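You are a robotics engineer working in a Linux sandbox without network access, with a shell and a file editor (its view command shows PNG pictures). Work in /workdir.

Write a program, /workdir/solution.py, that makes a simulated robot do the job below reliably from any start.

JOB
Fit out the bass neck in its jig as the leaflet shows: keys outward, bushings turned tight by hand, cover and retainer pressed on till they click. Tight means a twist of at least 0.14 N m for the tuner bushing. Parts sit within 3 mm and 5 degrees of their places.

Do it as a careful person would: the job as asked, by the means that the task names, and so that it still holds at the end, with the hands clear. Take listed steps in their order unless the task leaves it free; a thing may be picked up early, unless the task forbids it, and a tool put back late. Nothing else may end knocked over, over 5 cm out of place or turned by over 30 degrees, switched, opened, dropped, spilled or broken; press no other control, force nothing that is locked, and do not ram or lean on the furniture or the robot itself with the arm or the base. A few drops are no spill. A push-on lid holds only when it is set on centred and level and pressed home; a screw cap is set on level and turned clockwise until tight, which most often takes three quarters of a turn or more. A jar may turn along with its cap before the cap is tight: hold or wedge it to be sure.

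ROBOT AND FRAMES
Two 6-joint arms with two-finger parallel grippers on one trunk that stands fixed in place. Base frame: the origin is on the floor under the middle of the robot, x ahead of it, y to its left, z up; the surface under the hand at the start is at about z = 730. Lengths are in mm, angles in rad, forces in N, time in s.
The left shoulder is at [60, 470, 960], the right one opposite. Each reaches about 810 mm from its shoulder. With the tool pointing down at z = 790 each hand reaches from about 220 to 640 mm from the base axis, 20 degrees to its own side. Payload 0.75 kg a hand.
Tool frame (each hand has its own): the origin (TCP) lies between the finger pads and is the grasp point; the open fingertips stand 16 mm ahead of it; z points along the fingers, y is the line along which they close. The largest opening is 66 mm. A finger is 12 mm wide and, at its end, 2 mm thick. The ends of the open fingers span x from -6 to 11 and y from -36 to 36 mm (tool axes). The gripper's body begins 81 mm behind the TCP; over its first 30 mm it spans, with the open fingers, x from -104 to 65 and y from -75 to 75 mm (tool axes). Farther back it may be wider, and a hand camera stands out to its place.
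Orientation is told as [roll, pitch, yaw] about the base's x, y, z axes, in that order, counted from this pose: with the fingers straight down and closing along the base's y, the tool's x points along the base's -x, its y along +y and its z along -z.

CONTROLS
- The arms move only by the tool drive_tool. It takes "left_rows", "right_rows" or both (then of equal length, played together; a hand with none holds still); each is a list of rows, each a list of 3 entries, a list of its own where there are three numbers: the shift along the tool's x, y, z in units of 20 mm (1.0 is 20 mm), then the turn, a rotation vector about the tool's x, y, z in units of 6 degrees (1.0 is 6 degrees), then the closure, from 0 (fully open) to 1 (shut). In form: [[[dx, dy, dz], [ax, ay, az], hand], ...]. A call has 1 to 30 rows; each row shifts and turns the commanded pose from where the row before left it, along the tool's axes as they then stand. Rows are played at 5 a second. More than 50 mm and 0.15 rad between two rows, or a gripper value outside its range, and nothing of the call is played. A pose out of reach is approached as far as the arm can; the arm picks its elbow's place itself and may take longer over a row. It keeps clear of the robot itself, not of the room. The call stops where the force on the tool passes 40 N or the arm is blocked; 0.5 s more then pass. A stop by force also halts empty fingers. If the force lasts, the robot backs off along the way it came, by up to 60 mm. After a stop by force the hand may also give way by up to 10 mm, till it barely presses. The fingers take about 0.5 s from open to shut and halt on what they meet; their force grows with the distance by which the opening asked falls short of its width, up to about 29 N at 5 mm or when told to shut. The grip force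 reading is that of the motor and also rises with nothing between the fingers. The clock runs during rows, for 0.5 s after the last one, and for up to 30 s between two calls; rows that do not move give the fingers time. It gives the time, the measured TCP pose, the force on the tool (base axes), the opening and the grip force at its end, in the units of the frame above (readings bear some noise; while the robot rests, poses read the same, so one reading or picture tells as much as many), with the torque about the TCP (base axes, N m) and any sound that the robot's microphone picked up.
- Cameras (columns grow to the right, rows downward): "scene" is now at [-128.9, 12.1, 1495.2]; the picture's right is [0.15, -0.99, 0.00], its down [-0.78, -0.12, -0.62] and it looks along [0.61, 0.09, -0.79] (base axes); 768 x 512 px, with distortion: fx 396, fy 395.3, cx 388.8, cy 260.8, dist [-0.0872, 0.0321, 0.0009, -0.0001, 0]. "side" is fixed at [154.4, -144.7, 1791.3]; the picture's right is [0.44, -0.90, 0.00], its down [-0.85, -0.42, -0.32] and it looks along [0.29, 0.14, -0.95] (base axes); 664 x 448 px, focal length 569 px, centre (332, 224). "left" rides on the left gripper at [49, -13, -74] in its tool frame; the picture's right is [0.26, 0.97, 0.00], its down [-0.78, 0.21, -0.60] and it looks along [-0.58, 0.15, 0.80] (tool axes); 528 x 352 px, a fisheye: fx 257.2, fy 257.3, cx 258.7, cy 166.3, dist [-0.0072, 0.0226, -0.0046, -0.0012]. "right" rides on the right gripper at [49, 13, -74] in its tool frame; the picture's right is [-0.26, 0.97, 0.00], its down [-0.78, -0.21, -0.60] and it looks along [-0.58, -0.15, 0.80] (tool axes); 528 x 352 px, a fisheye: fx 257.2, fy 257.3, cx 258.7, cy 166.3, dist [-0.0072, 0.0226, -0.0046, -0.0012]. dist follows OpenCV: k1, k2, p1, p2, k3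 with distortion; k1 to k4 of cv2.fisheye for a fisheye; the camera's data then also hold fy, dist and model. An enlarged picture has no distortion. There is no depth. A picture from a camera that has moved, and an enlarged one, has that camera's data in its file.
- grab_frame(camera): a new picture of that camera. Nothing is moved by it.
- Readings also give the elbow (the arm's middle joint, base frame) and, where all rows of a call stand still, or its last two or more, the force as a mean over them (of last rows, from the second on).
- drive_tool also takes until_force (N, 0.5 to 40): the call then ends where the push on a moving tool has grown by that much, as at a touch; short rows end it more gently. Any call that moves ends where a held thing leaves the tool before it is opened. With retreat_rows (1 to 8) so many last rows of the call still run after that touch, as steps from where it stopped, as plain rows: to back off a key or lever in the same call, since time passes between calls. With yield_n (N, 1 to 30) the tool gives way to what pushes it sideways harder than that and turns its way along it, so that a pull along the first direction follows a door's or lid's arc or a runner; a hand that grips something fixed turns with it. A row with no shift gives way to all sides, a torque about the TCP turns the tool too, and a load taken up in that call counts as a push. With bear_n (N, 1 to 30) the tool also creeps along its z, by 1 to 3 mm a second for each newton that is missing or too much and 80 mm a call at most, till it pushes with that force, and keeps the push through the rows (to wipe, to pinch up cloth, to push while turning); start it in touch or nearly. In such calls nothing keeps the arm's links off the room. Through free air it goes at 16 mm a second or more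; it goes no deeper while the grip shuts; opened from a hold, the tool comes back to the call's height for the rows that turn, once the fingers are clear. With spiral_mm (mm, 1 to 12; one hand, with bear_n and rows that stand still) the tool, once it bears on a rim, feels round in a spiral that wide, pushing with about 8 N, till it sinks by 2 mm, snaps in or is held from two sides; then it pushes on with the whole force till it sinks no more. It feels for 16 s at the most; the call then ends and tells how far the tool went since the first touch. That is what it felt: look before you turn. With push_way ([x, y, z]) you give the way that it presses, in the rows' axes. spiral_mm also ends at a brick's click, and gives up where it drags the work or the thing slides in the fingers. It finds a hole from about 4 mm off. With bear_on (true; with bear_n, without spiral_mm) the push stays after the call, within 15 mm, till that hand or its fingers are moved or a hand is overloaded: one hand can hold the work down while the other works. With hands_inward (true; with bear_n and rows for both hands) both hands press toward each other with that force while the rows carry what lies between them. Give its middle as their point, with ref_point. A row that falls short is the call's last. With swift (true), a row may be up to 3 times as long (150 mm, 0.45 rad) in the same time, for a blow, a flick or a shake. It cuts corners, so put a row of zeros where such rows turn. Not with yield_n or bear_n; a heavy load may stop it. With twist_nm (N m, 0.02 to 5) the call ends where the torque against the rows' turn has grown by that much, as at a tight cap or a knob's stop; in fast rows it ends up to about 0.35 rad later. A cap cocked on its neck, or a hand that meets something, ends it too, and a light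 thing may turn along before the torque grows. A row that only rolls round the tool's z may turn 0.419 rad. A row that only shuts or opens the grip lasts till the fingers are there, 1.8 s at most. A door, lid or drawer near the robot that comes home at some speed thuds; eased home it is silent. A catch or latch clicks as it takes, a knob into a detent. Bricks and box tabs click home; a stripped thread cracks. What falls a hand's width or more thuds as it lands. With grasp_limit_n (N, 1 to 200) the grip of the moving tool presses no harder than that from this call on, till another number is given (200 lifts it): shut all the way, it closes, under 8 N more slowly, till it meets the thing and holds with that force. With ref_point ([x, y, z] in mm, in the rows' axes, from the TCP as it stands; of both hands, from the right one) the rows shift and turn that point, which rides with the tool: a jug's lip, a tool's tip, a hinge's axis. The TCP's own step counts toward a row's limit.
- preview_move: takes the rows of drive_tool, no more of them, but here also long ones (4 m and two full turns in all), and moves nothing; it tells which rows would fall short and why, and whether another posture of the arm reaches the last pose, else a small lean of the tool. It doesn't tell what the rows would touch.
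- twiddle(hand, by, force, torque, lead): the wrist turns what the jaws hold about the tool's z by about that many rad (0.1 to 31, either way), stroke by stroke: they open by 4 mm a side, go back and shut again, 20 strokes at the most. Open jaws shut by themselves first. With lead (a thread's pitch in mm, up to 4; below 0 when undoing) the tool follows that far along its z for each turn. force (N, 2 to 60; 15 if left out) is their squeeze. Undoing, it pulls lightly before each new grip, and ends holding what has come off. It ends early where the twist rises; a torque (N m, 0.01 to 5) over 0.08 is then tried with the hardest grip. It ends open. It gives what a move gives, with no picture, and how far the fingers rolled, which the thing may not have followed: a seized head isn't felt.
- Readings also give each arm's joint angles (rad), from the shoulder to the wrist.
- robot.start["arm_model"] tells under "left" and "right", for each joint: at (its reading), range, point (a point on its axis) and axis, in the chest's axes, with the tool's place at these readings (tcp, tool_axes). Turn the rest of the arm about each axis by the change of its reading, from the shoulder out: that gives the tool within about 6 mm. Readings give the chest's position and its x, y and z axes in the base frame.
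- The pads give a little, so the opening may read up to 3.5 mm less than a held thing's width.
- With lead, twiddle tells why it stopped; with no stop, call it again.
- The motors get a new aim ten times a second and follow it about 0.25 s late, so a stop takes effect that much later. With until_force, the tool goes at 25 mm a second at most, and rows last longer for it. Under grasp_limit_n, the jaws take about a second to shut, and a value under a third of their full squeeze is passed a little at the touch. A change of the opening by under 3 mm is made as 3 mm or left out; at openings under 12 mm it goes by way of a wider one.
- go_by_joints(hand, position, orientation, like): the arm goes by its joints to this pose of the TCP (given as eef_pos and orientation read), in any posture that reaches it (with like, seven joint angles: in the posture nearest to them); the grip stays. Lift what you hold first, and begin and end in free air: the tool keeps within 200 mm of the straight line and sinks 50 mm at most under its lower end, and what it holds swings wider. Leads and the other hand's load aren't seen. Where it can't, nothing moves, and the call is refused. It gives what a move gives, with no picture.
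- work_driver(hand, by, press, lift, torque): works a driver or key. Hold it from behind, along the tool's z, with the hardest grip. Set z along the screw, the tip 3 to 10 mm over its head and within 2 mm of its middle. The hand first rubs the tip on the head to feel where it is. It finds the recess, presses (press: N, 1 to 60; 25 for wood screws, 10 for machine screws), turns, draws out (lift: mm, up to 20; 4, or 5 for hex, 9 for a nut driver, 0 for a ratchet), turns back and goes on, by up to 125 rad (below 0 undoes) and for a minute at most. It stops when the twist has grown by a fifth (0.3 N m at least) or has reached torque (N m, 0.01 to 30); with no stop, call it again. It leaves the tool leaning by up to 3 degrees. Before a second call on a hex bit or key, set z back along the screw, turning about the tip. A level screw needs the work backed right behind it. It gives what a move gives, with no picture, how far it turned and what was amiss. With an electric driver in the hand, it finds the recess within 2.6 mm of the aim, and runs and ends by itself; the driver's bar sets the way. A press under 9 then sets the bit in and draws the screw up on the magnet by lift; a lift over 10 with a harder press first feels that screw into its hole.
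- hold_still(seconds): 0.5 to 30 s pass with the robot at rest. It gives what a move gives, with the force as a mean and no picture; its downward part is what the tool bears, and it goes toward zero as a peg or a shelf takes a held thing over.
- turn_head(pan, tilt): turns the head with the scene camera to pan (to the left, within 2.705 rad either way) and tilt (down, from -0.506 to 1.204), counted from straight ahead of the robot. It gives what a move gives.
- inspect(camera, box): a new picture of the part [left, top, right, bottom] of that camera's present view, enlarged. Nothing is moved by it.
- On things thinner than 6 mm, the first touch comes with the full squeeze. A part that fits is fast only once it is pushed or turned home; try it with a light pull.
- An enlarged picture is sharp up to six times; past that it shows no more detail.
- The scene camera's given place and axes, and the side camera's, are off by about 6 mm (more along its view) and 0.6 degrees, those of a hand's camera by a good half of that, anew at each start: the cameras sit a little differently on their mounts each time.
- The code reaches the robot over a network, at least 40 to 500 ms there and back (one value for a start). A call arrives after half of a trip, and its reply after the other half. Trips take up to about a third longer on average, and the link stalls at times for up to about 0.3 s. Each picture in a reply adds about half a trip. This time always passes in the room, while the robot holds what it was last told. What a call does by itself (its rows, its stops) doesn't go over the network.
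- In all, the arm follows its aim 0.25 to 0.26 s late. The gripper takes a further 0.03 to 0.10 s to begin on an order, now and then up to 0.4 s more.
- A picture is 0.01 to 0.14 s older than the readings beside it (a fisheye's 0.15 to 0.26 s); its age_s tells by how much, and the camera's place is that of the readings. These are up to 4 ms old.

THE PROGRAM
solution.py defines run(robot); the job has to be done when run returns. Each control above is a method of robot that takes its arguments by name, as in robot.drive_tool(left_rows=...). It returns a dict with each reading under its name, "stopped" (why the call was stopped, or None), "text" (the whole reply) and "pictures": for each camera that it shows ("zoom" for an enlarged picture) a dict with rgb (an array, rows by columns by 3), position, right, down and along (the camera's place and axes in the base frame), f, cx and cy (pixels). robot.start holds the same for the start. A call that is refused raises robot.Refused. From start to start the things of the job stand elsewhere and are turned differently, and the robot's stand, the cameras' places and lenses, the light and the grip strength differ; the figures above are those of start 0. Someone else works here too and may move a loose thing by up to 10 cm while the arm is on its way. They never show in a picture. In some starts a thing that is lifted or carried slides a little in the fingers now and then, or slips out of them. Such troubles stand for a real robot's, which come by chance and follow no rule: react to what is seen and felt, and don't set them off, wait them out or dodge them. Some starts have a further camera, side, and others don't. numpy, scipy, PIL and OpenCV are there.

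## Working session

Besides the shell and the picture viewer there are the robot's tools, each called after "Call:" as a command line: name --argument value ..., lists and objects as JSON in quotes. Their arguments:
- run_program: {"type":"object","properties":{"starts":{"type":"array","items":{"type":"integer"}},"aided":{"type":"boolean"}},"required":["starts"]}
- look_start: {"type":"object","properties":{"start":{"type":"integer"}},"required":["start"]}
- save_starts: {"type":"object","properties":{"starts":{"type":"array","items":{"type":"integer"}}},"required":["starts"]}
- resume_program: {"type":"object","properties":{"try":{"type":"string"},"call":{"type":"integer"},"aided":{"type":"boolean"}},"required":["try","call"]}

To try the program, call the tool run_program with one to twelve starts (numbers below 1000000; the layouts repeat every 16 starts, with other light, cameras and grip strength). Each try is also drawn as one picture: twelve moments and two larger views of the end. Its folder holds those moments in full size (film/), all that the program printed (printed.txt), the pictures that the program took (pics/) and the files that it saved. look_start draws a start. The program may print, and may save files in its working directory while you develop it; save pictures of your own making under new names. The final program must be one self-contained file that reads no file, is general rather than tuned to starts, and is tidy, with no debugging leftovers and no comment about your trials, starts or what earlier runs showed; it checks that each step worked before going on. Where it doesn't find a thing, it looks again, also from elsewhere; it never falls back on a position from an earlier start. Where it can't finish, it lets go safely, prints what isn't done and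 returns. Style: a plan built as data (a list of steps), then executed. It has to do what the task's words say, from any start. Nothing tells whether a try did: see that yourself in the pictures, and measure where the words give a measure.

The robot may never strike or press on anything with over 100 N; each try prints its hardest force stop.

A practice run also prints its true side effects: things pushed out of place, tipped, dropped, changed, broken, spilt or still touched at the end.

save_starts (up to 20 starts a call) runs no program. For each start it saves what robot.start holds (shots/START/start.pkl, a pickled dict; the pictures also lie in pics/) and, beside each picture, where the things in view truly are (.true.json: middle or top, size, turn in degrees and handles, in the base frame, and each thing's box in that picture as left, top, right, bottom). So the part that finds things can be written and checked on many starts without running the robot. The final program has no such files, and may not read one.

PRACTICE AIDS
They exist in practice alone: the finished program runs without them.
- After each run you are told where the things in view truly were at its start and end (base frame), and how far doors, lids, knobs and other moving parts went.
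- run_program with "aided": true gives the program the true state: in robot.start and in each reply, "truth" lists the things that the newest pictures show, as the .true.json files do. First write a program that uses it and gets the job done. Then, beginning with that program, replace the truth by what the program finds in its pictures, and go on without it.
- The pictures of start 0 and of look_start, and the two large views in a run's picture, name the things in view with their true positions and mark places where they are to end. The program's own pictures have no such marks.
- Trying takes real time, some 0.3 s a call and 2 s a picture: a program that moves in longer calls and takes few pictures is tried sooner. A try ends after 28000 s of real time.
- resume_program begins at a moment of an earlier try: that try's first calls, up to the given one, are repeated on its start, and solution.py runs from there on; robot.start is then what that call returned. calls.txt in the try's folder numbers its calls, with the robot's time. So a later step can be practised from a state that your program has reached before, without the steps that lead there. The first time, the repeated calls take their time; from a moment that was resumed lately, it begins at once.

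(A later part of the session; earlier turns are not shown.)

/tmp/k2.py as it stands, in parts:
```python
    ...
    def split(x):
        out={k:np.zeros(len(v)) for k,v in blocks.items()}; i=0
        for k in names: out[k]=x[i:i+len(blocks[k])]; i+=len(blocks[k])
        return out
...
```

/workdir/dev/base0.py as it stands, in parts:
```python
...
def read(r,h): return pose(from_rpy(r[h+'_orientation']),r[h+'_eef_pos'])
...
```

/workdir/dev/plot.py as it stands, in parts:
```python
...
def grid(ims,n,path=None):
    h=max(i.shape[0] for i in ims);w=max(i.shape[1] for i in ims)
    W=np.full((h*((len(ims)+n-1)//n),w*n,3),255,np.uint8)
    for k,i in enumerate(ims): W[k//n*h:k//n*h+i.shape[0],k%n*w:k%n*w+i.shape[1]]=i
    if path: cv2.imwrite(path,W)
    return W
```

```bash
cd /workdir; cat src/e_parts.py; cat dev/wp.py; cat dev/pv; ls runs | tail -20; ls runs/064* | head -30
```

```text
# --------------------------------------------------------------------- parts
# The kit's frame has its origin on the mat under the middle of the neck as it is delivered,
# y along the neck toward its heel and x toward the jig.

TABLE_X, TABLE_Z = -82.0, -10.0
MAT = (-64.0, 457.0, -488.0, 348.0)
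JIG_X, POCKET_Z, PLATE_Z, NECK_Z = 145.85, 12.0, 16.3, 27.0
HEAD_Z, SLOT_Z, BOARD_Z, NECK_BALANCE = 15.2, 21.7, 27.0, 22.0
FACE_Z = NECK_Z + HEAD_Z
HOLES = [(23.0, -200.3), (23.0, -252.3), (23.0, -304.3), (-23.0, -238.3), (-23.0, -290.3)]
NUT_Y, COVER_Y, RETAINER_XY = -123.0, -162.2, (-13.0, -200.3)
POST_TOP, WASHER_Z, TUBE_Z, HEX_Z, TAB_Z, PIN_Z = 51.5, 2.0, 10.5, 16.8, 6.5, 8.7
PEG_Z, PEG_TOP = 8.0, 11.2
WASHER_PEGS = [at(72.0, 6.0 + 56 * k, PEG_Z) for k in range(5)]
BUSHING_PEGS = [(64.0, -392.2), (108.0, -448.2), (152.0, -392.2), (196.0, -448.2), (240.0, -392.2)]
NUT_TRAY, COVER_FRAME, RETAINER_BLOCK = (-8.0, -392.2), (-16.0, -448.2), (42.0, -448.2)
HOLDERS = {"washer": [T[:2, 3] for T in WASHER_PEGS], "bushing": BUSHING_PEGS, "nut": [NUT_TRAY],
           "cover": [COVER_FRAME], "retainer": [RETAINER_BLOCK]}
HOLLOWS = {"tuner": [(JIG_X + x, y) for x, y in HOLES], "nut": [NUT_TRAY], "cover": [COVER_FRAME, (JIG_X, COVER_Y)],
           "retainer": [RETAINER_BLOCK, (JIG_X + RETAINER_XY[0], RETAINER_XY[1])]}
LEAFLET = np.vstack([ring(rectangle(266, 455, -436, -6), 0), ring(rectangle(418, 455, -436, -6), 268)])
LABEL = np.array([(JIG_X - 37.6, y, z) for y in (31, 106) for z in (2, 10)])
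UNSEEN = (0, 0, 0)


def around(centre, half_x, half_y, radius=0.0):
    return rectangle(centre[0] - half_x, centre[0] + half_x, centre[1] - half_y, centre[1] + half_y, radius)


def hexagon(across):
    a = np.arange(6) * np.pi / 3
    return across / np.sqrt(3) * np.c_[np.cos(a), np.sin(a)]


def kit_shape():
    """The mat with its holders, the jig and the leaflet."""
    shape = Shape(2.5)
    shape.prism(rectangle(TABLE_X, 700, -1000, 900), TABLE_Z - 40, TABLE_Z, UNSEEN)
    shape.prism(rectangle(*MAT), TABLE_Z, 0, (0, 0, 0.3))
    shape.prism(rectangle(JIG_X - 37.6, JIG_X + 37.6, -188, 325, 6), 0, POCKET_Z, (0, 0, 0.4))
    shape.prism(rectangle(JIG_X - 45.9, JIG_X + 45.9, -330.2, -178.3, 6), 0, PLATE_Z, (0, 0, 1), 1)
    for x, y in HOLES:
        shape.mark(around((JIG_X + x, y - np.sign(x) * 2.5), 13.35, 15.85), PLATE_Z, bright=-1)
    shape.prism(rectangle(JIG_X - 32, JIG_X + 32, 270.3, 314.9), POCKET_Z, NECK_Z, (0.5, 0.5, 1))
    wall = np.array([[31.2, POCKET_Z], [38.1, POCKET_Z], [38.1, 40.4], [34.5, 40.4], [31.2, 36.4]])
    for s, ends in ((1, (312.2, 273.2)), (-1, (273.2, 312.2))):
        shape.loft(*[np.c_[JIG_X + s * wall[:, 0], np.full(5, y), wall[:, 1]] for y in ends])
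    shape.prism(around(NUT_TRAY, 28.4, 8.95, 2), 0, 4.4, (0, 0, 1), 1)
    shape.prism(around(COVER_FRAME, 7, 13.5, 1), 0, 9.3, UNSEEN)
    shape.prism(around(RETAINER_BLOCK, 6.95, 6.95, 2), 0, 9.3, (0, 0, 1), 1)
    for x, y in BUSHING_PEGS:
        shape.prism(circle(4.1, x, y, 12), 0, 7.9, (0, 0.5, 1), 1)
    for x, y in (T[:2, 3] for T in WASHER_PEGS):
        shape.prism(circle(7.2, x, y, 12), 0, PEG_Z, UNSEEN).prism(circle(5.05, x, y, 12), PEG_Z, PEG_TOP, (0, 0, 1), 1)
    return shape.loft(*np.split(LEAFLET, 2), UNSEEN).done()


def neck_half_width(y):
    return 22.4 + 8.0 * (y + 119.9) / 449.2


def neck_shape():
    shape = Shape(2.5)
    tip = rounded([[-41.7, -310.5], [41.7, -331], [41.7, -179], [-41.7, -205.3]], 6)[:10]
    outline = np.vstack([tip, [[41.7, -179], [22.6, -145.3], [-22.6, -145.3], [-41.7, -205.3]]])
    shape.prism(outline, 0, HEAD_Z, (0, 0, 1))
    for x, y in HOLES:
        shape.mark(circle(7.33, x, y), HEAD_Z, bright=-1)
    shape.mark(circle(2.3, *RETAINER_XY, 12), HEAD_Z, bright=-1).mark(around((0, COVER_Y), 3.8, 9.35), HEAD_Z, bright=-1)
    shape.loft(ring(rectangle(-22.6, 22.6, -145.3, -126.1), HEAD_Z), ring(rectangle(-22.5, 22.5, -129, -126.1), 25), UNSEEN)
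    shape.prism(rectangle(-22.5, 22.5, -145.3, -119.9), 0, HEAD_Z, UNSEEN)
    shape.prism(rectangle(-22.5, 22.5, -126.1, -119.9), HEAD_Z, SLOT_Z, UNSEEN)
    shape.prism(np.array([[-22.3, -119.9], [22.3, -119.9], [30.3, 329.3], [-30.3, 329.3]]), 0, BOARD_Z, (0, 0, 0.4))
    for y in -120.1 + 635.4 * (1 - 2 ** (-np.arange(1, 22) / 12)):
        w = neck_half_width(y) - 1.5
        for s in (1, -1):
            shape.line((-w, y + 1.05 * s, BOARD_Z + 0.7), (w, y + 1.05 * s, BOARD_Z + 0.7), Z, Z, weight=0.4, bright=-s)
    return shape.done()


def tuner_shape():
    """Its origin is under the post; the key points along x."""
    def shaft(radius, x0, x1):
        return [np.c_[np.full(12, x), circle(radius, -11.4, 9, 12)] for x in (x0, x1)]

    key = np.array([[31.8, -6.6], [47, -15.1], [55.5, -12.1], [55.5, 12.1], [47, 15.1], [31.8, 6.6]]) - (0, 11.4)
    shape = Shape(1.5)
    shape.prism(circle(12.9, n=32), 0, 15, (0.3, 0.3, 1)).prism(rectangle(-12.8, 12.8, -17.9, -5.2, 2.5), 0, 15, (0.3, 0.3, 1))
    shape.prism(circle(6.8), 15, 18.7, (0.3, 0, 0.5)).prism(circle(4.6), 18.7, 40, (0, 1, 0))
    shape.prism(circle(3.6), 40, 47, UNSEEN).prism(circle(4.7), 47, 50.5, (0, 1, 0.5))
    shape.loft(ring(circle(4.7), 50.5), ring(circle(3.6), POST_TOP), (0, 0, 1))
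    shape.loft(*shaft(4.2, 12, 16.7), (0, 0.5, 0.3)).loft(*shaft(2.5, 16.7, 33), (0, 0.5, 0))
    return shape.prism(rounded(key, 3), 6.5, 11.4, (0.2, 0, 1)).done()


def washer_shape():
    shape = Shape(1.0).prism(circle(10.75, n=32), 0, 1.5, (0.3, 0, 0.5))
    shape.loft(ring(circle(10.75, n=32), 1.5), ring(circle(10.25, n=32), WASHER_Z), (0, 0, 1))
    return shape.mark(circle(6.3), WASHER_Z).mark(circle(6.3), 0, face=-Z).done()


def bushing_shape():
    shape = Shape(1.0).prism(circle(5.9), 0, TUBE_Z, (0.5, 0.5, 0)).prism(hexagon(18.9), TUBE_Z, HEX_Z, (0.5, 0.3, 1))
    shape.prism(circle(9.3), HEX_Z, 17.4, (0, 0, 1))
    return shape.mark(circle(5.0), 17.4).mark(circle(5.0), 0, face=-Z).done()


def nut_shape():
    shape = Shape(1.0).prism(around((0, 0), 22.5, 2.5), 0, 9, (0.5, 0.5, 1))
    for x, side in itertools.product(np.arange(-2, 3) * 9.0, (1, -1)):
        shape.line((x + 0.7 * side, -2.5, 9), (x + 0.7 * side, 2.5, 9), Z, Z)
    return shape.done()


def cover_shape():
    """Its wide end points along y."""
    def outline(less):
        narrow, wide, half = 5.85 - less, 10.8 - less, 15.4 - less
        return rounded([[-narrow, -half], [narrow, -half], [wide, half], [-wide, half]], 2.5 - less)

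    shape = Shape(1.0).prism(around((0, 0), 2.8, 8.4), 0, TAB_Z, (0.5, 0.5, 0))
    shape.prism(outline(0), TAB_Z, 9.7, (1, 0, 0.3))
    return shape.loft(ring(outline(0), 9.7), ring(outline(0.6), 10.3), (0, 0, 0.7)).done()


def retainer_shape():
    shape = Shape(1.0).loft(ring(circle(1.2, n=12), 0.2), ring(circle(2.0, n=12), 1.0), (0.5, 0.5, 0))
    shape.prism(circle(2.0, n=12), 1.0, PIN_Z, (0, 1, 0)).prism(circle(4.6, n=16), PIN_Z, 11.4, (0.4, 0.5, 0))
    shape.prism(circle(8.0), 11.4, 17.2, (1, 1, 0.5))
    return shape.loft(ring(circle(8.0), 17.2), ring(circle(7.0), 18.4), (0, 0, 0.6)).done()


def finger_shape(side, padded=False):
    """One finger in the tool's frame, with the hand shut: as it looks, or padded as far as it touches things."""
    def section(x0, x1, y0, y1, z):
        return ring(rectangle(x0, x1, *sorted((side * y0, side * y1))), z)

    root, tip = section(-21.7, 19.3, 5.5, 27, -40), section(-1.5, 8.9, 0, 0.7, 16)
    sections = [root, section(-3.5, 10.5, 0.15, 2.4, 14.3), tip] if padded else [root, tip]
    shape = Shape(1.5)
    for lower, upper in zip(sections, sections[1:]):
        shape.loft(lower, upper, (0, 1, 1))
    return shape.loft(section(-29, 27, 7, 30, -81), section(-29, 27, 5.5, 27, -40), UNSEEN).done()


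def palm_shape():
    """The gripper's body and its camera in the tool's frame, with some room round them."""
    shape = Shape(12).prism(rectangle(-108, 69, -79, 79), -200, -77)
    return shape.prism(rectangle(30, 72, -36, 36), -77, -63).done()


SHAPES = {"kit": kit_shape(), "neck": neck_shape(), "tuner": tuner_shape(), "washer": washer_shape(),
          "bushing": bushing_shape(), "nut": nut_shape(), "cover": cover_shape(), "retainer": retainer_shape(),
          "finger": finger_shape(1), "thumb": finger_shape(-1), "palm": palm_shape(),
          "padded finger": finger_shape(1, True), "padded thumb": finger_shape(-1, True)}
import re,glob,sys
for f in sorted(sum([glob.glob('/workdir/runs/'+p+'/log.txt') for p in sys.argv[1:]],[])):
    L=open(f).read().split('\n')
    for i,l in enumerate(L):
        m=re.search(r'plan washer (\w+) final=(\w+) from \[(.*?)\] to \[(.*?)\] tilt (\S+) (\S+) st \[(\d+), (\d+)\].* d=(\S+)',l)
        if not m: continue
        z=float(m[3].split()[2])
        if 6<z<10: continue
        seq=[]
        for k in L[i+1:]:
            if 'plan ' in k or k.startswith('####'): break
            seq.append(k)
        g=next((j for j,k in enumerate(seq) if 'grip 0' in k),None)
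        if g is None: continue
        pushes=[re.search(r'push \[(.*?)\] F \[(.*?)\]',k) for k in seq[:g] if 'push' in k][-2:]
        ps=' '.join('z%.1f/F%.0f'%(float(p[1].split()[2]),float(p[2].split()[2])) for p in pushes)
        out=next((k.split(': ')[1][:22]+k.split(': ')[2][:14] if len(k.split(': '))>2 else k.split(': ')[1][:40] for k in seq if k.startswith('Could')),'ok')
        look=next((re.search(r'washer:\S+( d\[.*?\])?',k)[0] for k in seq[g:] if 'washer:' in k),'')
        print(f.split('/')[-2][-3:],m[1][0],'z%.0f'%z,'t'+m[5],'st'+m[7],ps,'w',seq[g].split('->')[1].strip(),look,'|',out)
#!/usr/bin/env python
# pv RUN a b [cols size] | pv RUN n1,n2 : raw pictures of a tidy run by call number -> /tmp/a.png ; pv RUN list a b
import sys,glob,cv2,re,json,numpy as np
exec(open('/workdir/dev/plot.py').read())
d=sorted(glob.glob("/workdir/runs/"+sys.argv[1]+"*"))[0]; a=sys.argv[2:]
calls=[l.split() for l in open(d+'/calls.txt')]; pc=[(int(c[0]),float(c[1])) for c in calls if c[3] in('inspect','grab_frame')]
fs=sorted([f for f in glob.glob(d+'/pics/*.png') if '/000_' not in f],key=lambda f:int(re.findall(r'pics/(\d+)',f)[0])); assert len(fs)==len(pc),(len(fs),len(pc))
P={n:(t,f) for (n,t),f in zip(pc,fs)}
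if a[0]=='list':
    for n,(t,f) in P.items():
        if int(a[1])<=n<=int(a[2]): j=json.load(open(f[:-3]+'json')); print(n,t,f.split('/')[-1],j['position'])
    sys.exit()
if ',' in a[0]: ns=[int(x) for x in a[0].split(',') if x]; a=[0,0]+a[1:]
else: ns=[n for n in P if int(a[0])<=n<=int(a[1])]
cols=int(a[2]) if len(a)>2 else 6; size=int(a[3]) if len(a)>3 else 260; ims=[]
for n in ns[:48]:
    im=cv2.imread(P[n][1]); im=cv2.resize(im,(size,size*im.shape[0]//im.shape[1]),interpolation=cv2.INTER_AREA); cv2.putText(im,f'{n} {P[n][0]:.0f}s',(3,14),0,.5,(0,255,255)); ims.append(im)
grid(ims,min(cols,len(ims)),'/tmp/a.png'); print(ns)
062_start487
062_start488
063_start455
063_start456
063_start471
063_start472
063_start488
063_start504
064_start513
064_start514
064_start515
064_start516
064_start517
064_start519
064_start520
064_start522
064_start523
064_start524
064_start526
064_start528
runs/064_start513:
calls.txt
film
film.png
pics
printed.txt
solution.py

runs/064_start514:
calls.txt
film
film.png
pics
printed.txt
solution.py

runs/064_start515:
calls.txt
film
film.png
pics
printed.txt
solution.py

runs/064_start516:
calls.txt
film
film.png
pics
printed.txt
```

```bash
cd /workdir; for s in 516 519 523 524 526; do echo == $s; cat runs/064_start$s/printed.txt; tail -1 runs/064_start$s/calls.txt; done; python3 dev/wp.py '05[5-9]*' '06[0-2]*'; head -5 runs/064_start526/calls.txt
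```

```text
== 516
Could not put washer 2 on its post: stopped in row 3 (right hand): the held thing left the tool; the commanded pose is now the measured one.
Could not put washer 3 on its post: stopped in row 2 (right hand): the held thing left the tool; the commanded pose is now the measured one.
Could not put washer 3 on its post: stopped in row 1 (right hand): the held thing left the tool; the commanded pose is now the measured one.
Could not put washer 3 on its post: stopped in row 1 (right hand): the held thing left the tool; the commanded pose is now the measured one.
Could not put washer 3 on its post: stopped in row 3 (right hand): the held thing left the tool; the commanded pose is now the measured one.
Could not put washer 3 on its post: the fingers did not close on the washer.
Could not put washer 3 on its post: the fingers did not close on the washer.
Could not put washer 3 on its post: stopped in row 6 (right hand): the held thing left the tool; the commanded pose is now the measured one.
Could not put washer 5 on its post: stopped in row 3 (right hand): the held thing left the tool; the commanded pose is now the measured one.
Could not turn bushing 1 tight: a bushing does not pass its washer.
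The neck is fitted out.
1435 3241.0 s go_by_joints
== 519
Could not turn bushing 5 tight: a bushing does not pass its washer.
Could not turn bushing 5 tight: a bushing does not pass its washer.
The neck is fitted out.
1182 2872.3 s go_by_joints
== 523
Could not put washer 5 on its post: stopped in row 10 (right hand): the held thing left the tool; the commanded pose is now the measured one.
The neck is fitted out.
922 2175.1 s go_by_joints
== 524
Could not put washer 3 on its post: stopped in row 4 (right hand): the held thing left the tool; the commanded pose is now the measured one.
Could not put washer 5 on its post: the fingers did not close on the washer.
Could not put washer 5 on its post: stopped in row 4 (right hand): the held thing left the tool; the commanded pose is now the measured one.
Could not put washer 5 on its post: stopped in row 4 (right hand): the held thing left the tool; the commanded pose is now the measured one.
Could not put washer 5 on its post: the washer sticks on its post.
Could not put washer 5 on its post: the fingers did not close on the washer.
Could not put washer 5 on its post: stopped in row 4 (right hand): the held thing left the tool; the commanded pose is now the measured one.
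Could not put washer 5 on its post: the fingers did not close on the washer.
Could not put washer 5 on its post: stopped in row 5 (right hand): the held thing left the tool; the commanded pose is now the measured one.
Could not put washer 5 on its post: the fingers did not close on the washer.
The neck is fitted out.
1330 3284.7 s go_by_joints
== 526
Could not turn bushing 2 tight: a bushing does not pass its washer.
Could not turn bushing 2 tight: a bushing does not pass its washer.
Could not turn bushing 2 tight: a bushing does not pass its washer.
Could not turn bushing 2 tight: a bushing does not pass its washer.
The neck is fitted out.
1370 3124.0 s go_by_joints
320 r z0 t20 st499 z1.4/F7 w 20.1 5.4 washer:0.76/604 d[-2.09 -1.24 -15.97 | 0.3 1.5 -3.5] | the washer is not in the fingers as it s
320 r z1 t21 st503 z1.3/F5 w 20.7 7.4 washer:0.71/565 d[-0.50 -0.29 -0.07 | -1.2 0.5 2.0] | ok
324 r z0 t40 st574 z1.7/F8 w 14.1 3.6 washer:0.82/376'] | the fingers did not close on the washer.
324 r z0 t-40 st576 z3.6/F3 z3.2/F10 w 0.0 11.9 washer:0.77/359'] | the fingers did not close on the washer.
324 r z0 t45 st573 z1.4/F8 w 22.4 3.4 washer:0.69/227'] | stopped in row 3 (righthe held thing
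331 l z0 t31 st444 z2.0/F7 w 33.6 5.0 washer:0.79/492 | ok
334 l z1 t32 st441 z2.1/F2 w 19.2 4.5 washer:0.67/227'] | stopped in row 4 (leftthe held thing
334 l z1 t-32 st461 z2.5/F1 z2.2/F7 w 20.8 1.1 washer:0.67/226 d[0.16 -0.01 0.04 | -0.0 -0.1 1.7] | stopped in row 3 (leftthe held thing
400 r z0 t20 st499 z1.6/F1 w 20.6 8.0 washer:0.86/548 d[0.24 0.18 0.59 | 1.0 0.1 -1.3] | ok
400 r z0 t20 st533 z1.2/F7 w 20.6 6.7 washer:0.82/542 d[0.02 -0.33 0.39 | -0.9 -0.4 1.9] | ok
400 r z0 t-25 st514 z1.8/F2 w 21.0 6.0 washer:0.80/584 d[0.14 0.47 0.72 | 0.4 -0.3 0.3] | stopped in row 29 (rigthe held thing
400 r z42 t22 st532 z1.5/F5 w 20.6 7.4 washer:0.69/287'] | stopped in row 4 (righthe held thing
400 r z42 t26 st529 z2.0/F3 w 20.6 6.9 washer:0.85/534 d[0.40 -0.07 0.64 | -0.2 0.2 0.4] | ok
400 r z0 t30 st510 z2.3/F2 w 20.6 6.8 washer:0.78/529 d[0.37 0.06 0.73 | -0.4 -0.7 1.2] | ok
401 r z43 t6 st493 z1.2/F10 w 20.7 8.3 washer:0.73/599 d[0.14 0.67 0.30 | -0.8 0.6 -1.6] | ok
401 r z1 t-2 st308 z-0.1/F-1 w 21.1 7.0 washer:0.62/256'] | stopped in row 4 (righthe held thing
401 r z1 t-8 st315 z0.9/F-1 w 0.0 11.6 washer:0.72/433'] | the fingers did not close on the washer.
401 r z1 t-4 st302 z0.3/F9 w 30.0 3.7 washer:0.73/414'] | the fingers did not close on the washer.
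403 r z0 t10 st495 z1.8/F9 z2.5/F6 w 21.0 5.6 washer:0.74/651 d[0.94 1.34 0.73 | 1.8 -0.8 -0.2] | ok
404 r z0 t25 st548 z1.1/F7 w 20.8 6.2 washer:0.77/499 d[0.37 0.44 0.76 | 0.6 -0.2 -0.4] | ok
404 r z0 t-30 st532 z2.0/F10 w 20.8 7.0 washer:0.77/545 d[-0.99 -0.47 0.15 | 0.5 0.1 -0.8] | ok
404 r z0 t-30 st534 z2.2/F6 w 20.8 7.5 washer:0.75/548 d[-0.07 -0.60 0.63 | 0.5 -1.4 1.6] | ok
404 r z0 t35 st543 z0.8/F7 w 21.1 3.5 washer:0.81/455 d[-0.86 -0.45 -0.61 | -0.0 0.0 -0.0] | ok
406 r z0 t15 st502 z1.6/F13 z2.2/F2 w 21.4 6.7 washer:0.83/623 d[0.63 0.69 1.14 | 0.5 -0.4 0.1] | ok
406 r z0 t20 st518 z1.4/F9 w 20.7 7.5 washer:0.83/575 | ok
406 r z0 t20 st538 z1.7/F8 w 20.9 5.5 washer:0.82/580 | ok
407 r z-0 t14 st354 z1.6/F17 z1.4/F14 w 8.0 4.0 washer:0.64/281'] | the fingers did not close on the washer.
408 r z0 t20 st492 z2.5/F14 z2.0/F13 w 21.0 6.4 washer:0.82/595 | ok
413 r z0 t15 st504 z1.4/F12 z1.6/F13 w 20.9 7.8 washer:0.68/213'] | stopped in row 4 (righthe held thing
413 r z0 t11 st525 z1.7/F6 w 29.2 2.3 washer:0.77/412'] | the fingers did not close on the washer.
413 r z0 t11 st526 z1.2/F10 w 20.9 6.3 washer:0.70/238'] | stopped in row 4 (righthe held thing
413 r z0 t-16 st498 z1.4/F5 w 20.7 7.5 washer:0.70/247'] | stopped in row 4 (righthe held thing
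414 r z0 t20 st493 z1.6/F12 w 20.9 6.8 washer:0.88/563 | ok
432 r z0 t20 st500 z1.3/F8 w 20.7 10.0 washer:0.85/593 d[0.14 0.58 0.42 | 1.1 -0.0 -1.3] | ok
432 r z0 t20 st532 z1.4/F11 w 20.7 9.6 washer:0.82/593 | ok
432 r z0 t-25 st514 z2.3/F1 z2.9/F11 w 20.7 10.0 washer:0.73/314'] | stopped in row 6 (righthe held thing
432 r z1 t26 st520 z2.1/F2 z2.5/F9 w 20.7 9.3 washer:0.79/593 | ok
432 r z0 t-25 st519 z2.2/F2 z2.7/F9 w 20.7 9.4 washer:0.77/645 d[0.58 0.43 0.58 | 0.5 1.0 -1.9] | ok
435 r z0 t10 st494 z1.0/F10 z1.0/F12 w 20.8 9.6 washer:0.68/584 d[0.25 0.50 0.21 | 0.2 0.3 -1.5] | ok
436 r z0 t25 st547 z1.6/F8 w 20.7 9.9 washer:0.81/554 d[-0.36 -0.84 -0.24 | 0.7 -0.2 -0.5] | ok
436 r z0 t-30 st532 z2.4/F8 w 19.6 10.1 washer:0.83/150'] | stopped in row 1 (righthe held thing
436 r z0 t-30 st537 z2.3/F7 w 20.7 9.8 washer:0.77/618 d[-0.01 0.24 0.82 | 0.2 2.0 -1.9] | ok
436 r z0 t35 st542 z2.2/F4 w 20.7 10.0 washer:0.82/491 | ok
436 r z0 t40 st531 z1.9/F5 w 20.7 9.5 washer:0.84/474 | stopped in row 12 (rigthe held thing
438 r z0 t15 st503 z1.7/F2 z2.4/F10 w 20.9 10.6 washer:0.83/540 | ok
438 r z0 t20 st519 z1.8/F9 w 20.7 11.5 washer:0.84/518 d[0.50 0.66 0.69 | 0.3 -0.8 1.3] | ok
438 r z0 t20 st540 z2.0/F8 w 20.4 11.2 washer:0.76/528 d[0.23 0.10 0.64 | 2.7 -1.1 3.6] | ok
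440 r z0 t25 st550 z1.6/F7 w 20.4 11.5 washer:0.78/620 | ok
444 r z0 t30 st529 z2.3/F2 z2.9/F9 w 20.7 12.0 washer:0.77/520 d[0.15 -0.13 0.49 | 0.4 0.8 -1.4] | ok
444 r z0 t-30 st532 z2.5/F9 w 20.7 11.7 washer:0.80/600 d[0.44 1.30 1.01 | -0.2 -0.6 0.9] | ok
444 r z0 t-30 st533 z2.5/F4 w 19.8 10.9 washer:0.68/223'] | stopped in row 3 (righthe held thing
444 r z0 t31 st552 z2.0/F9 w 20.7 11.3 washer:0.82/510 | stopped in row 9 (righthe held thing
444 r z0 t45 st521 z1.7/F5 w 20.7 11.3 washer:0.87/437 | ok
445 r z0 t15 st502 z2.1/F10 w 20.9 9.7 washer:0.82/597 d[0.20 0.58 0.43 | 0.6 -0.5 0.2] | ok
445 r z0 t15 st518 z1.6/F8 w 20.9 9.8 washer:0.71/610 | ok
445 r z0 t20 st520 z2.1/F12 w 20.9 10.3 washer:0.78/591 d[0.15 0.58 0.67 | 1.3 0.7 -3.0] | ok
446 r z0 t20 st493 z1.9/F9 w 20.7 9.7 washer:0.76/557 d[0.43 0.55 0.51 | 0.9 -0.4 -0.6] | ok
1 1.7 s go_by_joints
2 4.4 s go_by_joints
3 5.8 s turn_head
4 5.9 s grab_frame
5 8.8 s inspect
```

```bash
cd /workdir; dev/pv 064_start526 list 600 1100 | awk '{print $1,$2,$3,$4,$5,$6}' | tr '\n' ';' | cut -c1-9000
```

```text
601 1271.8 655_zoom.png [468.0, -167.2, 923.2];611 1293.3 665_zoom.png [441.4, -98.5, 884.2];620 1314.0 675_zoom.png [467.9, -167.5, 884.5];630 1336.6 685_zoom.png [440.4, -98.5, 884.0];640 1359.5 695_zoom.png [468.3, -166.9, 885.1];649 1379.0 704_zoom.png [468.6, -167.2, 885.9];659 1401.5 715_zoom.png [441.0, -98.4, 885.7];669 1423.7 725_zoom.png [468.2, -166.7, 883.5];679 1444.6 735_zoom.png [468.8, -165.8, 884.7];682 1450.2 738_zoom.png [466.4, -168.2, 923.4];692 1472.3 749_zoom.png [440.3, -98.5, 884.3];702 1494.5 759_zoom.png [468.2, -167.2, 884.2];712 1516.7 769_zoom.png [441.4, -98.9, 885.4];722 1539.1 780_zoom.png [468.1, -167.3, 883.5];732 1559.4 790_zoom.png [469.3, -165.2, 885.5];742 1582.5 800_zoom.png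 [441.9, -97.9, 884.4];752 1605.1 810_zoom.png [467.1, -166.8, 883.7];762 1627.5 821_zoom.png [442.2, -97.2, 883.8];765 1633.1 824_zoom.png [439.6, -97.8, 923.3];775 1653.9 834_zoom.png [440.8, -98.4, 884.1];785 1676.8 844_zoom.png [466.8, -166.2, 884.9];795 1699.0 854_zoom.png [441.5, -98.9, 884.6];805 1721.2 865_zoom.png [467.0, -167.1, 883.8];815 1742.4 875_zoom.png [468.0, -166.2, 885.2];825 1765.4 885_zoom.png [440.9, -99.8, 885.2];835 1787.9 895_zoom.png [467.3, -167.5, 883.7];845 1810.7 906_zoom.png [440.4, -99.2, 883.2];848 1816.6 909_zoom.png [437.0, -100.9, 923.9];858 1838.1 919_zoom.png [467.7, -167.2, 883.9];866 1854.9 927_zoom.png [469.2, -165.9, 884.4];905 1993.5 968_zoom.png [453.2, -125.1, 893.5];908 1997.8 971_zoom.png [329.7, -241.6, 904.3];910 2002.7 973_zoom.png [352.6, -157.2, 854.9];913 2007.4 976_zoom.png [350.6, -158.1, 839.2];917 2013.8 980_zoom.png [351.6, -157.7, 850.3];919 2018.9 982_zoom.png [416.3, -79.7, 905.5];922 2023.7 985_zoom.png [416.1, -78.9, 896.4];928 2035.7 991_zoom.png [415.8, -80.3, 899.6];936 2053.7 999_zoom.png [476.3, -122.1, 879.8];974 2191.7 1038_zoom.png [419.9, -101.3, 880.3];977 2197.3 1041_zoom.png [379.5, -310.0, 905.7];979 2202.1 1043_zoom.png [457.6, -421.9, 864.2];981 2214.1 1046_zoom.png [415.8, -230.2, 848.3];984 2219.0 1049_zoom.png [415.7, -228.2, 833.3];988 2225.5 1053_zoom.png [415.6, -228.0, 845.5];990 2231.6 1055_zoom.png [456.2, -96.6, 904.2];994 2237.8 1059_zoom.png [457.9, -96.9, 893.9];1001 2253.1 1066_zoom.png [459.1, -96.9, 900.2];1009 2270.4 1074_zoom.png [449.9, -104.3, 878.6];1068 2443.6 1134_zoom.png [432.6, -68.4, 879.1];1071 2448.8 1137_zoom.png [462.7, -321.2, 888.5];1073 2453.2 1139_zoom.png [513.6, -380.0, 825.8];1076 2458.0 1143_zoom.png [512.0, -381.8, 809.4];1080 2464.4 1147_zoom.png [513.4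, -380.3, 820.1];1082 2469.2 1149_zoom.png [450.0, -54.2, 889.8];1086 2475.8 1153_zoom.png [449.4, -54.1, 879.1];1092 2486.9 1159_zoom.png [449.1, -53.4, 880.0];1100 2503.3 1167_zoom.png [444.1, -58.0, 865.0];
```

```bash
cd /workdir; dev/pv 064_start526 500 866 8 220
```

```text
[501, 504, 506, 510, 514, 516, 520, 527, 536, 544, 552, 561, 569, 579, 589, 598, 601, 611, 620, 630, 640, 649, 659, 669, 679, 682, 692, 702, 712, 722, 732, 742, 752, 762, 765, 775, 785, 795, 805, 815, 825, 835, 845, 848, 858, 866]
```

View /tmp/a.png

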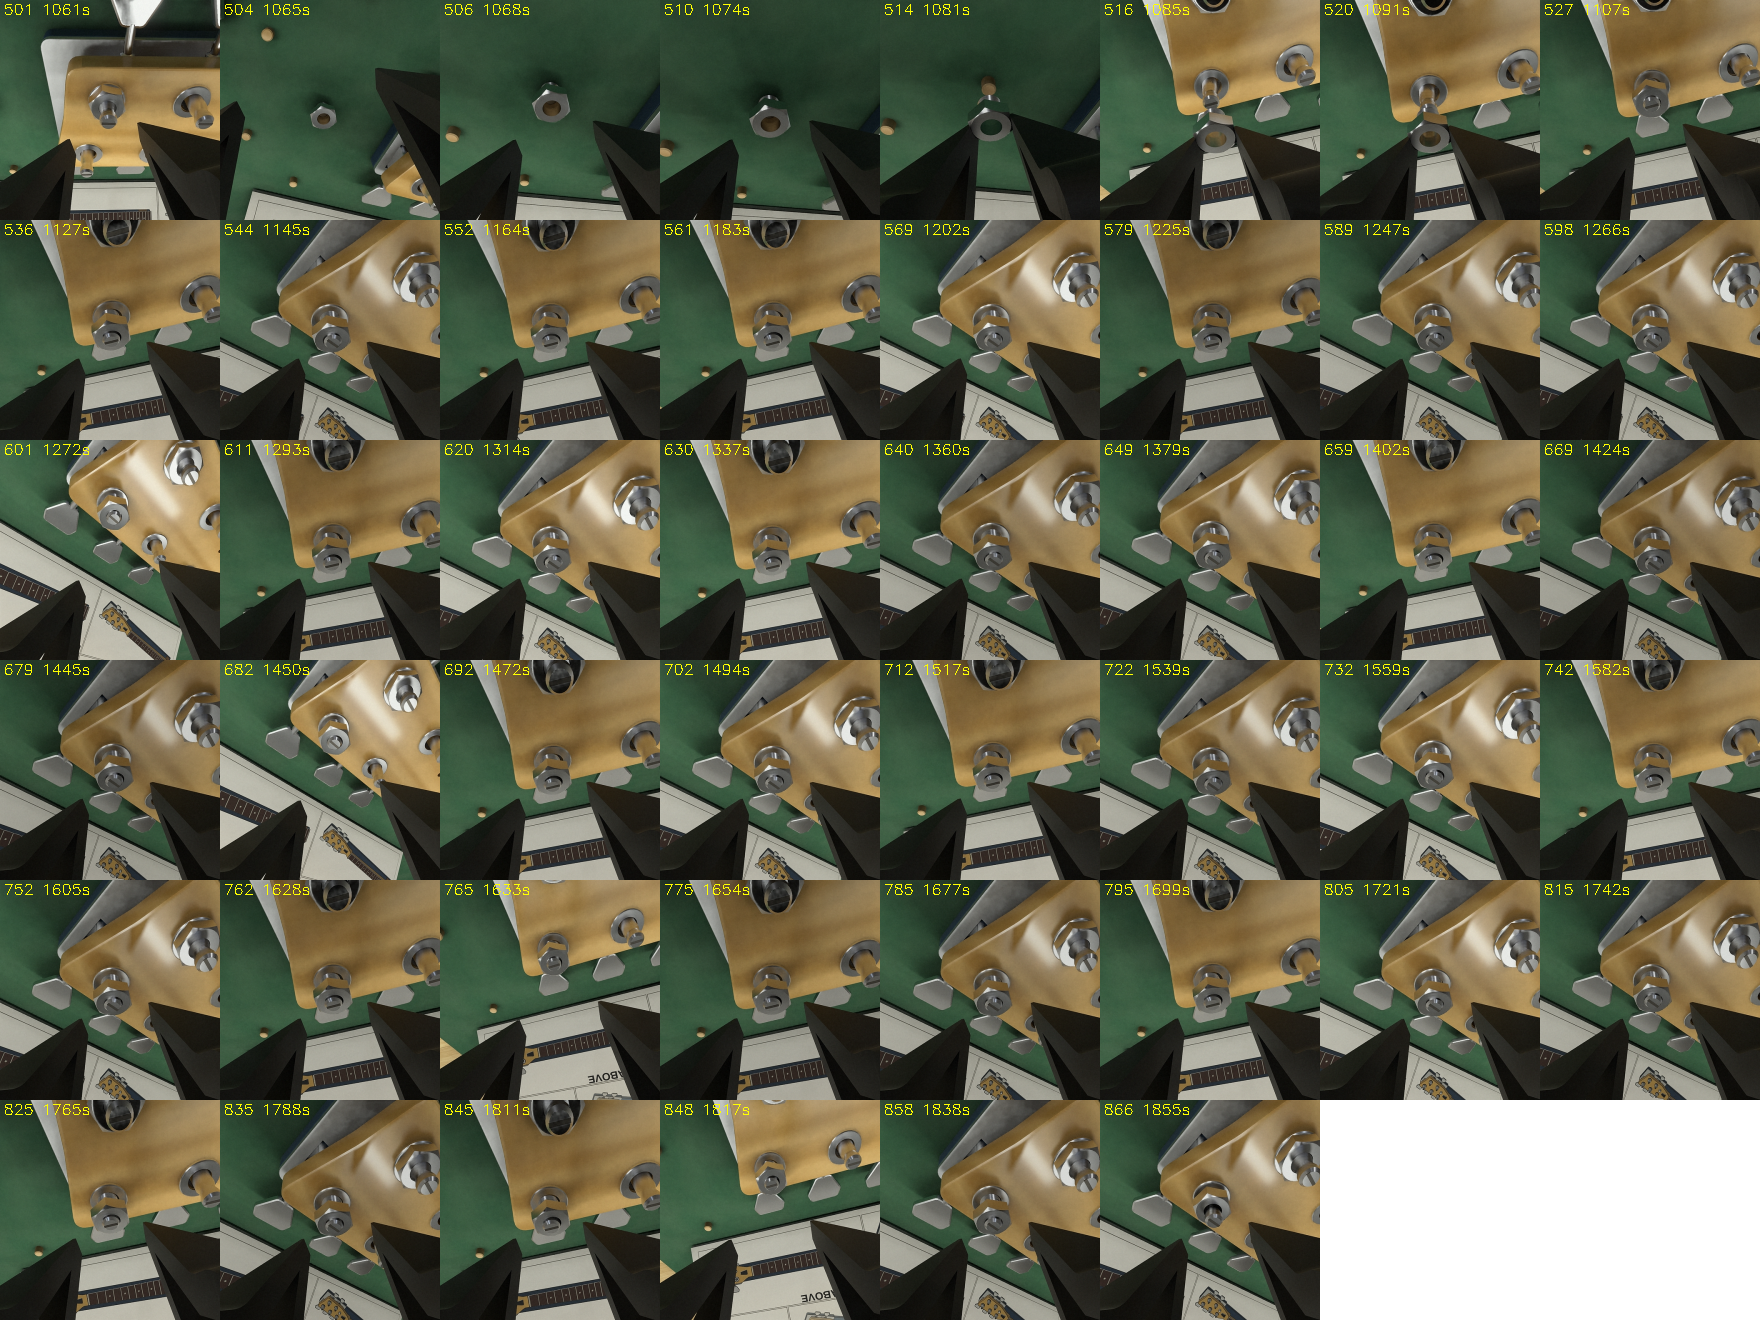

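```bash
cd /workdir; cat > /tmp/z.py <<'E'
import sys,glob,cv2,re,json,numpy as np
exec(open('/workdir/dev/plot.py').read())
d=sorted(glob.glob("/workdir/runs/"+sys.argv[1]+"*"))[0]
calls=[l.split() for l in open(d+'/calls.txt')]; pc=[(int(c[0]),float(c[1])) for c in calls if c[3] in('inspect','grab_frame')]
fs=sorted([f for f in glob.glob(d+'/pics/*.png') if '/000_' not in f],key=lambda f:int(re.findall(r'pics/(\d+)',f)[0]))
P={n:(t,f) for (n,t),f in zip(pc,fs)}
ims=[]
for n in map(int,sys.argv[2].split(',')):
    im=cv2.imread(P[n][1]); h,w=im.shape[:2]; r=int(w*.17); im=im[h//2-r-10:h//2+r-10,w//2-r:w//2+r]
    im=cv2.resize(im,(300,300),interpolation=cv2.INTER_CUBIC); cv2.putText(im,f'{n}',(3,14),0,.5,(0,255,255)); ims.append(im)
grid(ims,6,'/tmp/a.png')
E
python3 /tmp/z.py 064_start526 527,536,552,561,579,611,630,659,692,712,742,762,544,569,589,598,620,640,649,669,679,702,858,866
```

```text
(no output)
```

View /tmp/a.png

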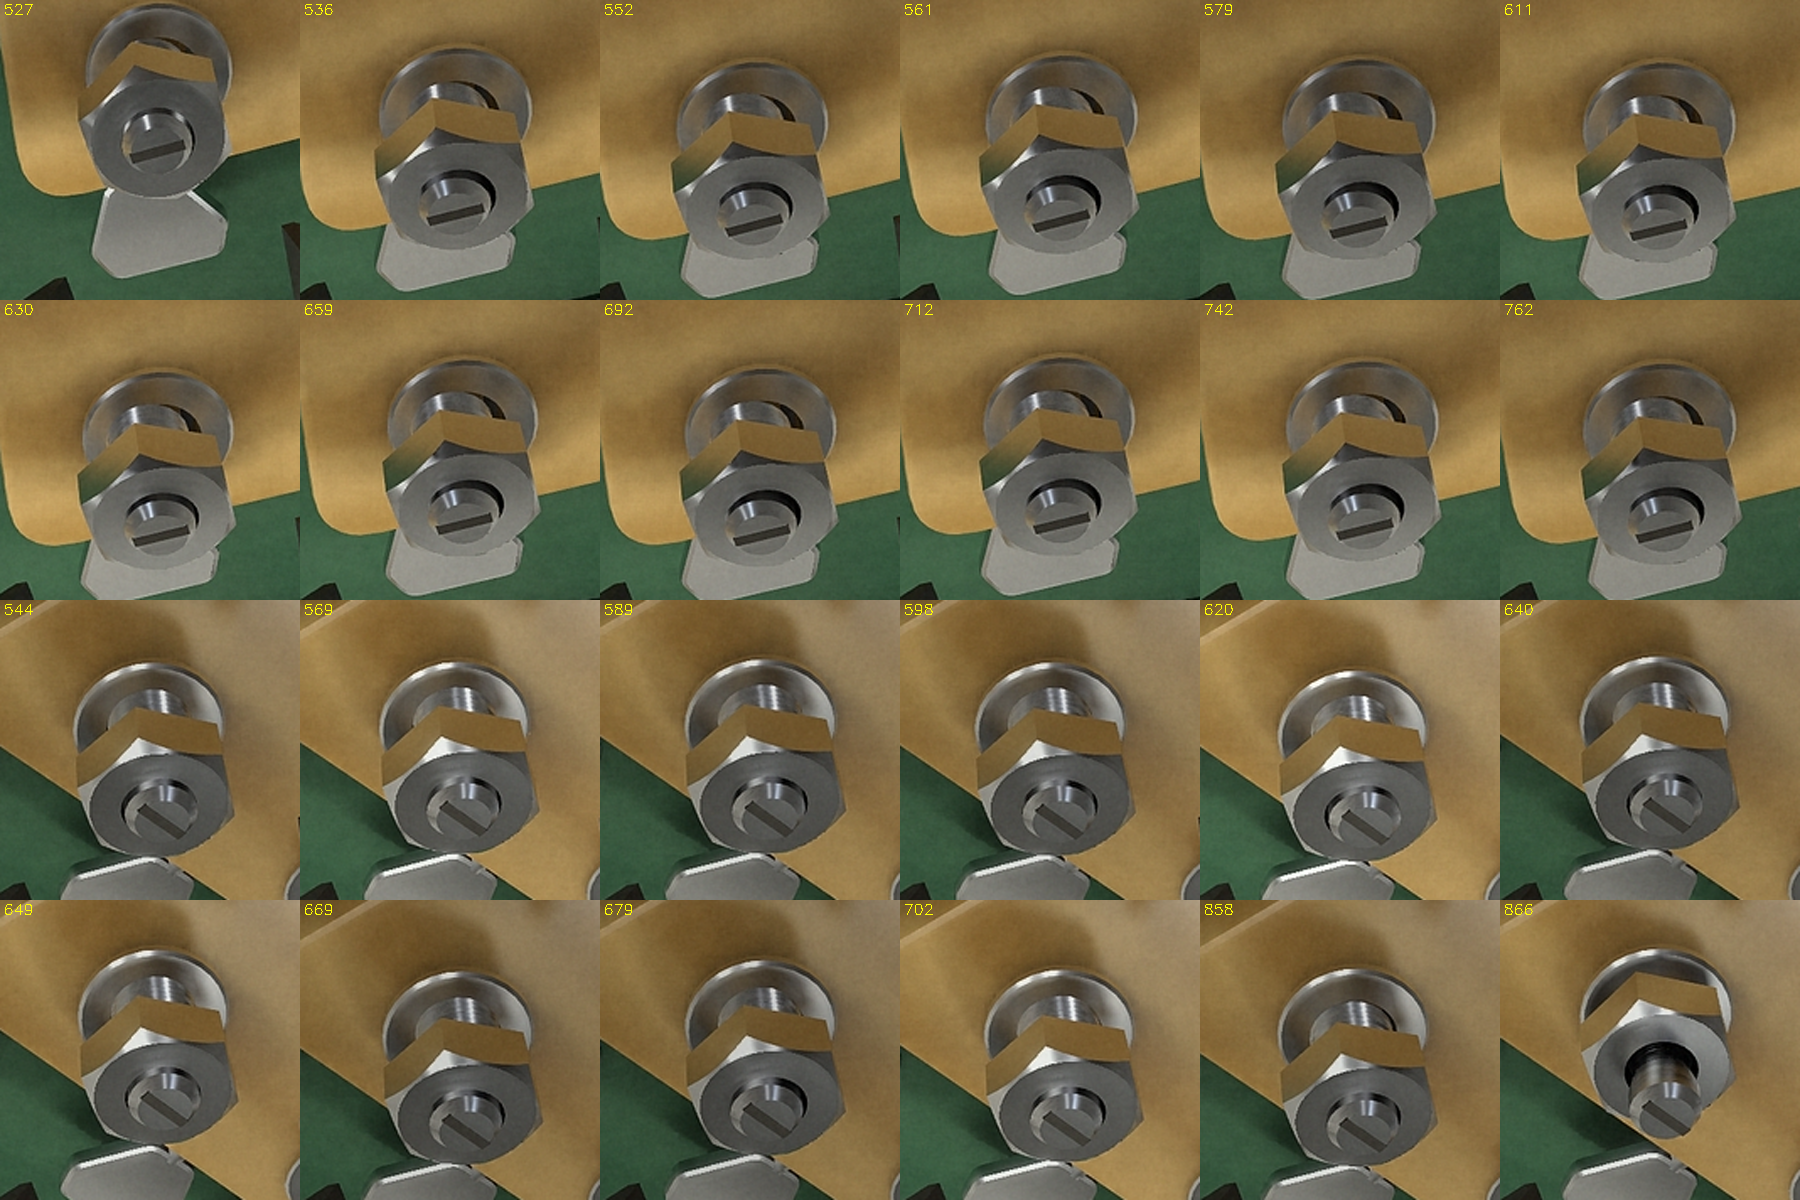

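```bash
cd /workdir; cat dev/mk; cat dev/e19.py; cat dev/e30.py; wc -l dev/harness*.py
```

```text
#!/bin/bash
# mk EXPERIMENT.py : solution.py = sources + harness + experiment
cd /workdir; { for f in src/[a-y]_*.py dev/harness.py "$@"; do cat $f; echo; echo; done; } > solution.py; python -c "import ast;ast.parse(open('/workdir/solution.py').read())"
def run(robot): drive(robot,attempts=6)
def run(robot):
    import traceback
    rb=Proxy(robot); f=Fitter(rb); f.survey(); rng=np.random.default_rng(int(abs(robot.start['left_eef_pos'][0])*10))
    for _ in range(4):
        t=f.find('bushing',[p for p in f.parts('bushing') if p.sure])
        if t.T[2,2]<.9: break
        t.fitted=True
    for p in f.parts('bushing'):
        if p.sure and p.T[2,2]>.9: p.fitted=True
    goals=[at(JIG_X+x,y,FACE_Z+WASHER_Z-TUBE_Z,a) for x,y in HOLES[4:] for a in TURNS[:4]]
    for cycle in range(3):
        c0=rb.calls
        for k in range(4):
            f.allow_drift(.3)
            try:
                arm,part,goal=f.bring('bushing',goals); break
            except Trouble as e:
                print(f'Could not: {e}'); f.recover(e.lost)
        else: print('!! gave up',rb.calls); break
        print(f'== cycle {cycle} ok in {rb.calls-c0} calls, {k} troubles')
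        if cycle==2 or rb.calls>330: f.let_go(arm); break
        spots=f.roomy([(rng.uniform(-30,240),rng.uniform(-440,-140),0) for _ in range(200)],part)
        S=spots[rng.integers(len(spots))]; p=S[:3,3]
        # tumble it: tip the hand and open
        G=inv(f.belief[part]); opts=[]
        for a in TURNS:
            for b in (50,60,70,80):
                for c in TURNS[::2]:
                    U=at(p[0],p[1],16)@pose(rz(a)@ry(b*DEG)@rz(c)); W=U@G
                    if W[2,2]<-.55 and abs(W[2,1])<.5: opts.append((float(arm.strain(W))-b/40+rng.uniform(0,.5),W))
        W=next(W for c,W in sorted(opts,key=lambda o:o[0]) if f.room(W,34,part)>2)
        try:
            f.travel(arm,W); f.release(arm,part.T,spread(5,5,20,20)); f.refind(part)
        except Trouble as e: print(f'Could not: {e}'); f.recover(e.lost)
    print('== done',rb.calls)
144 dev/harness.py
```

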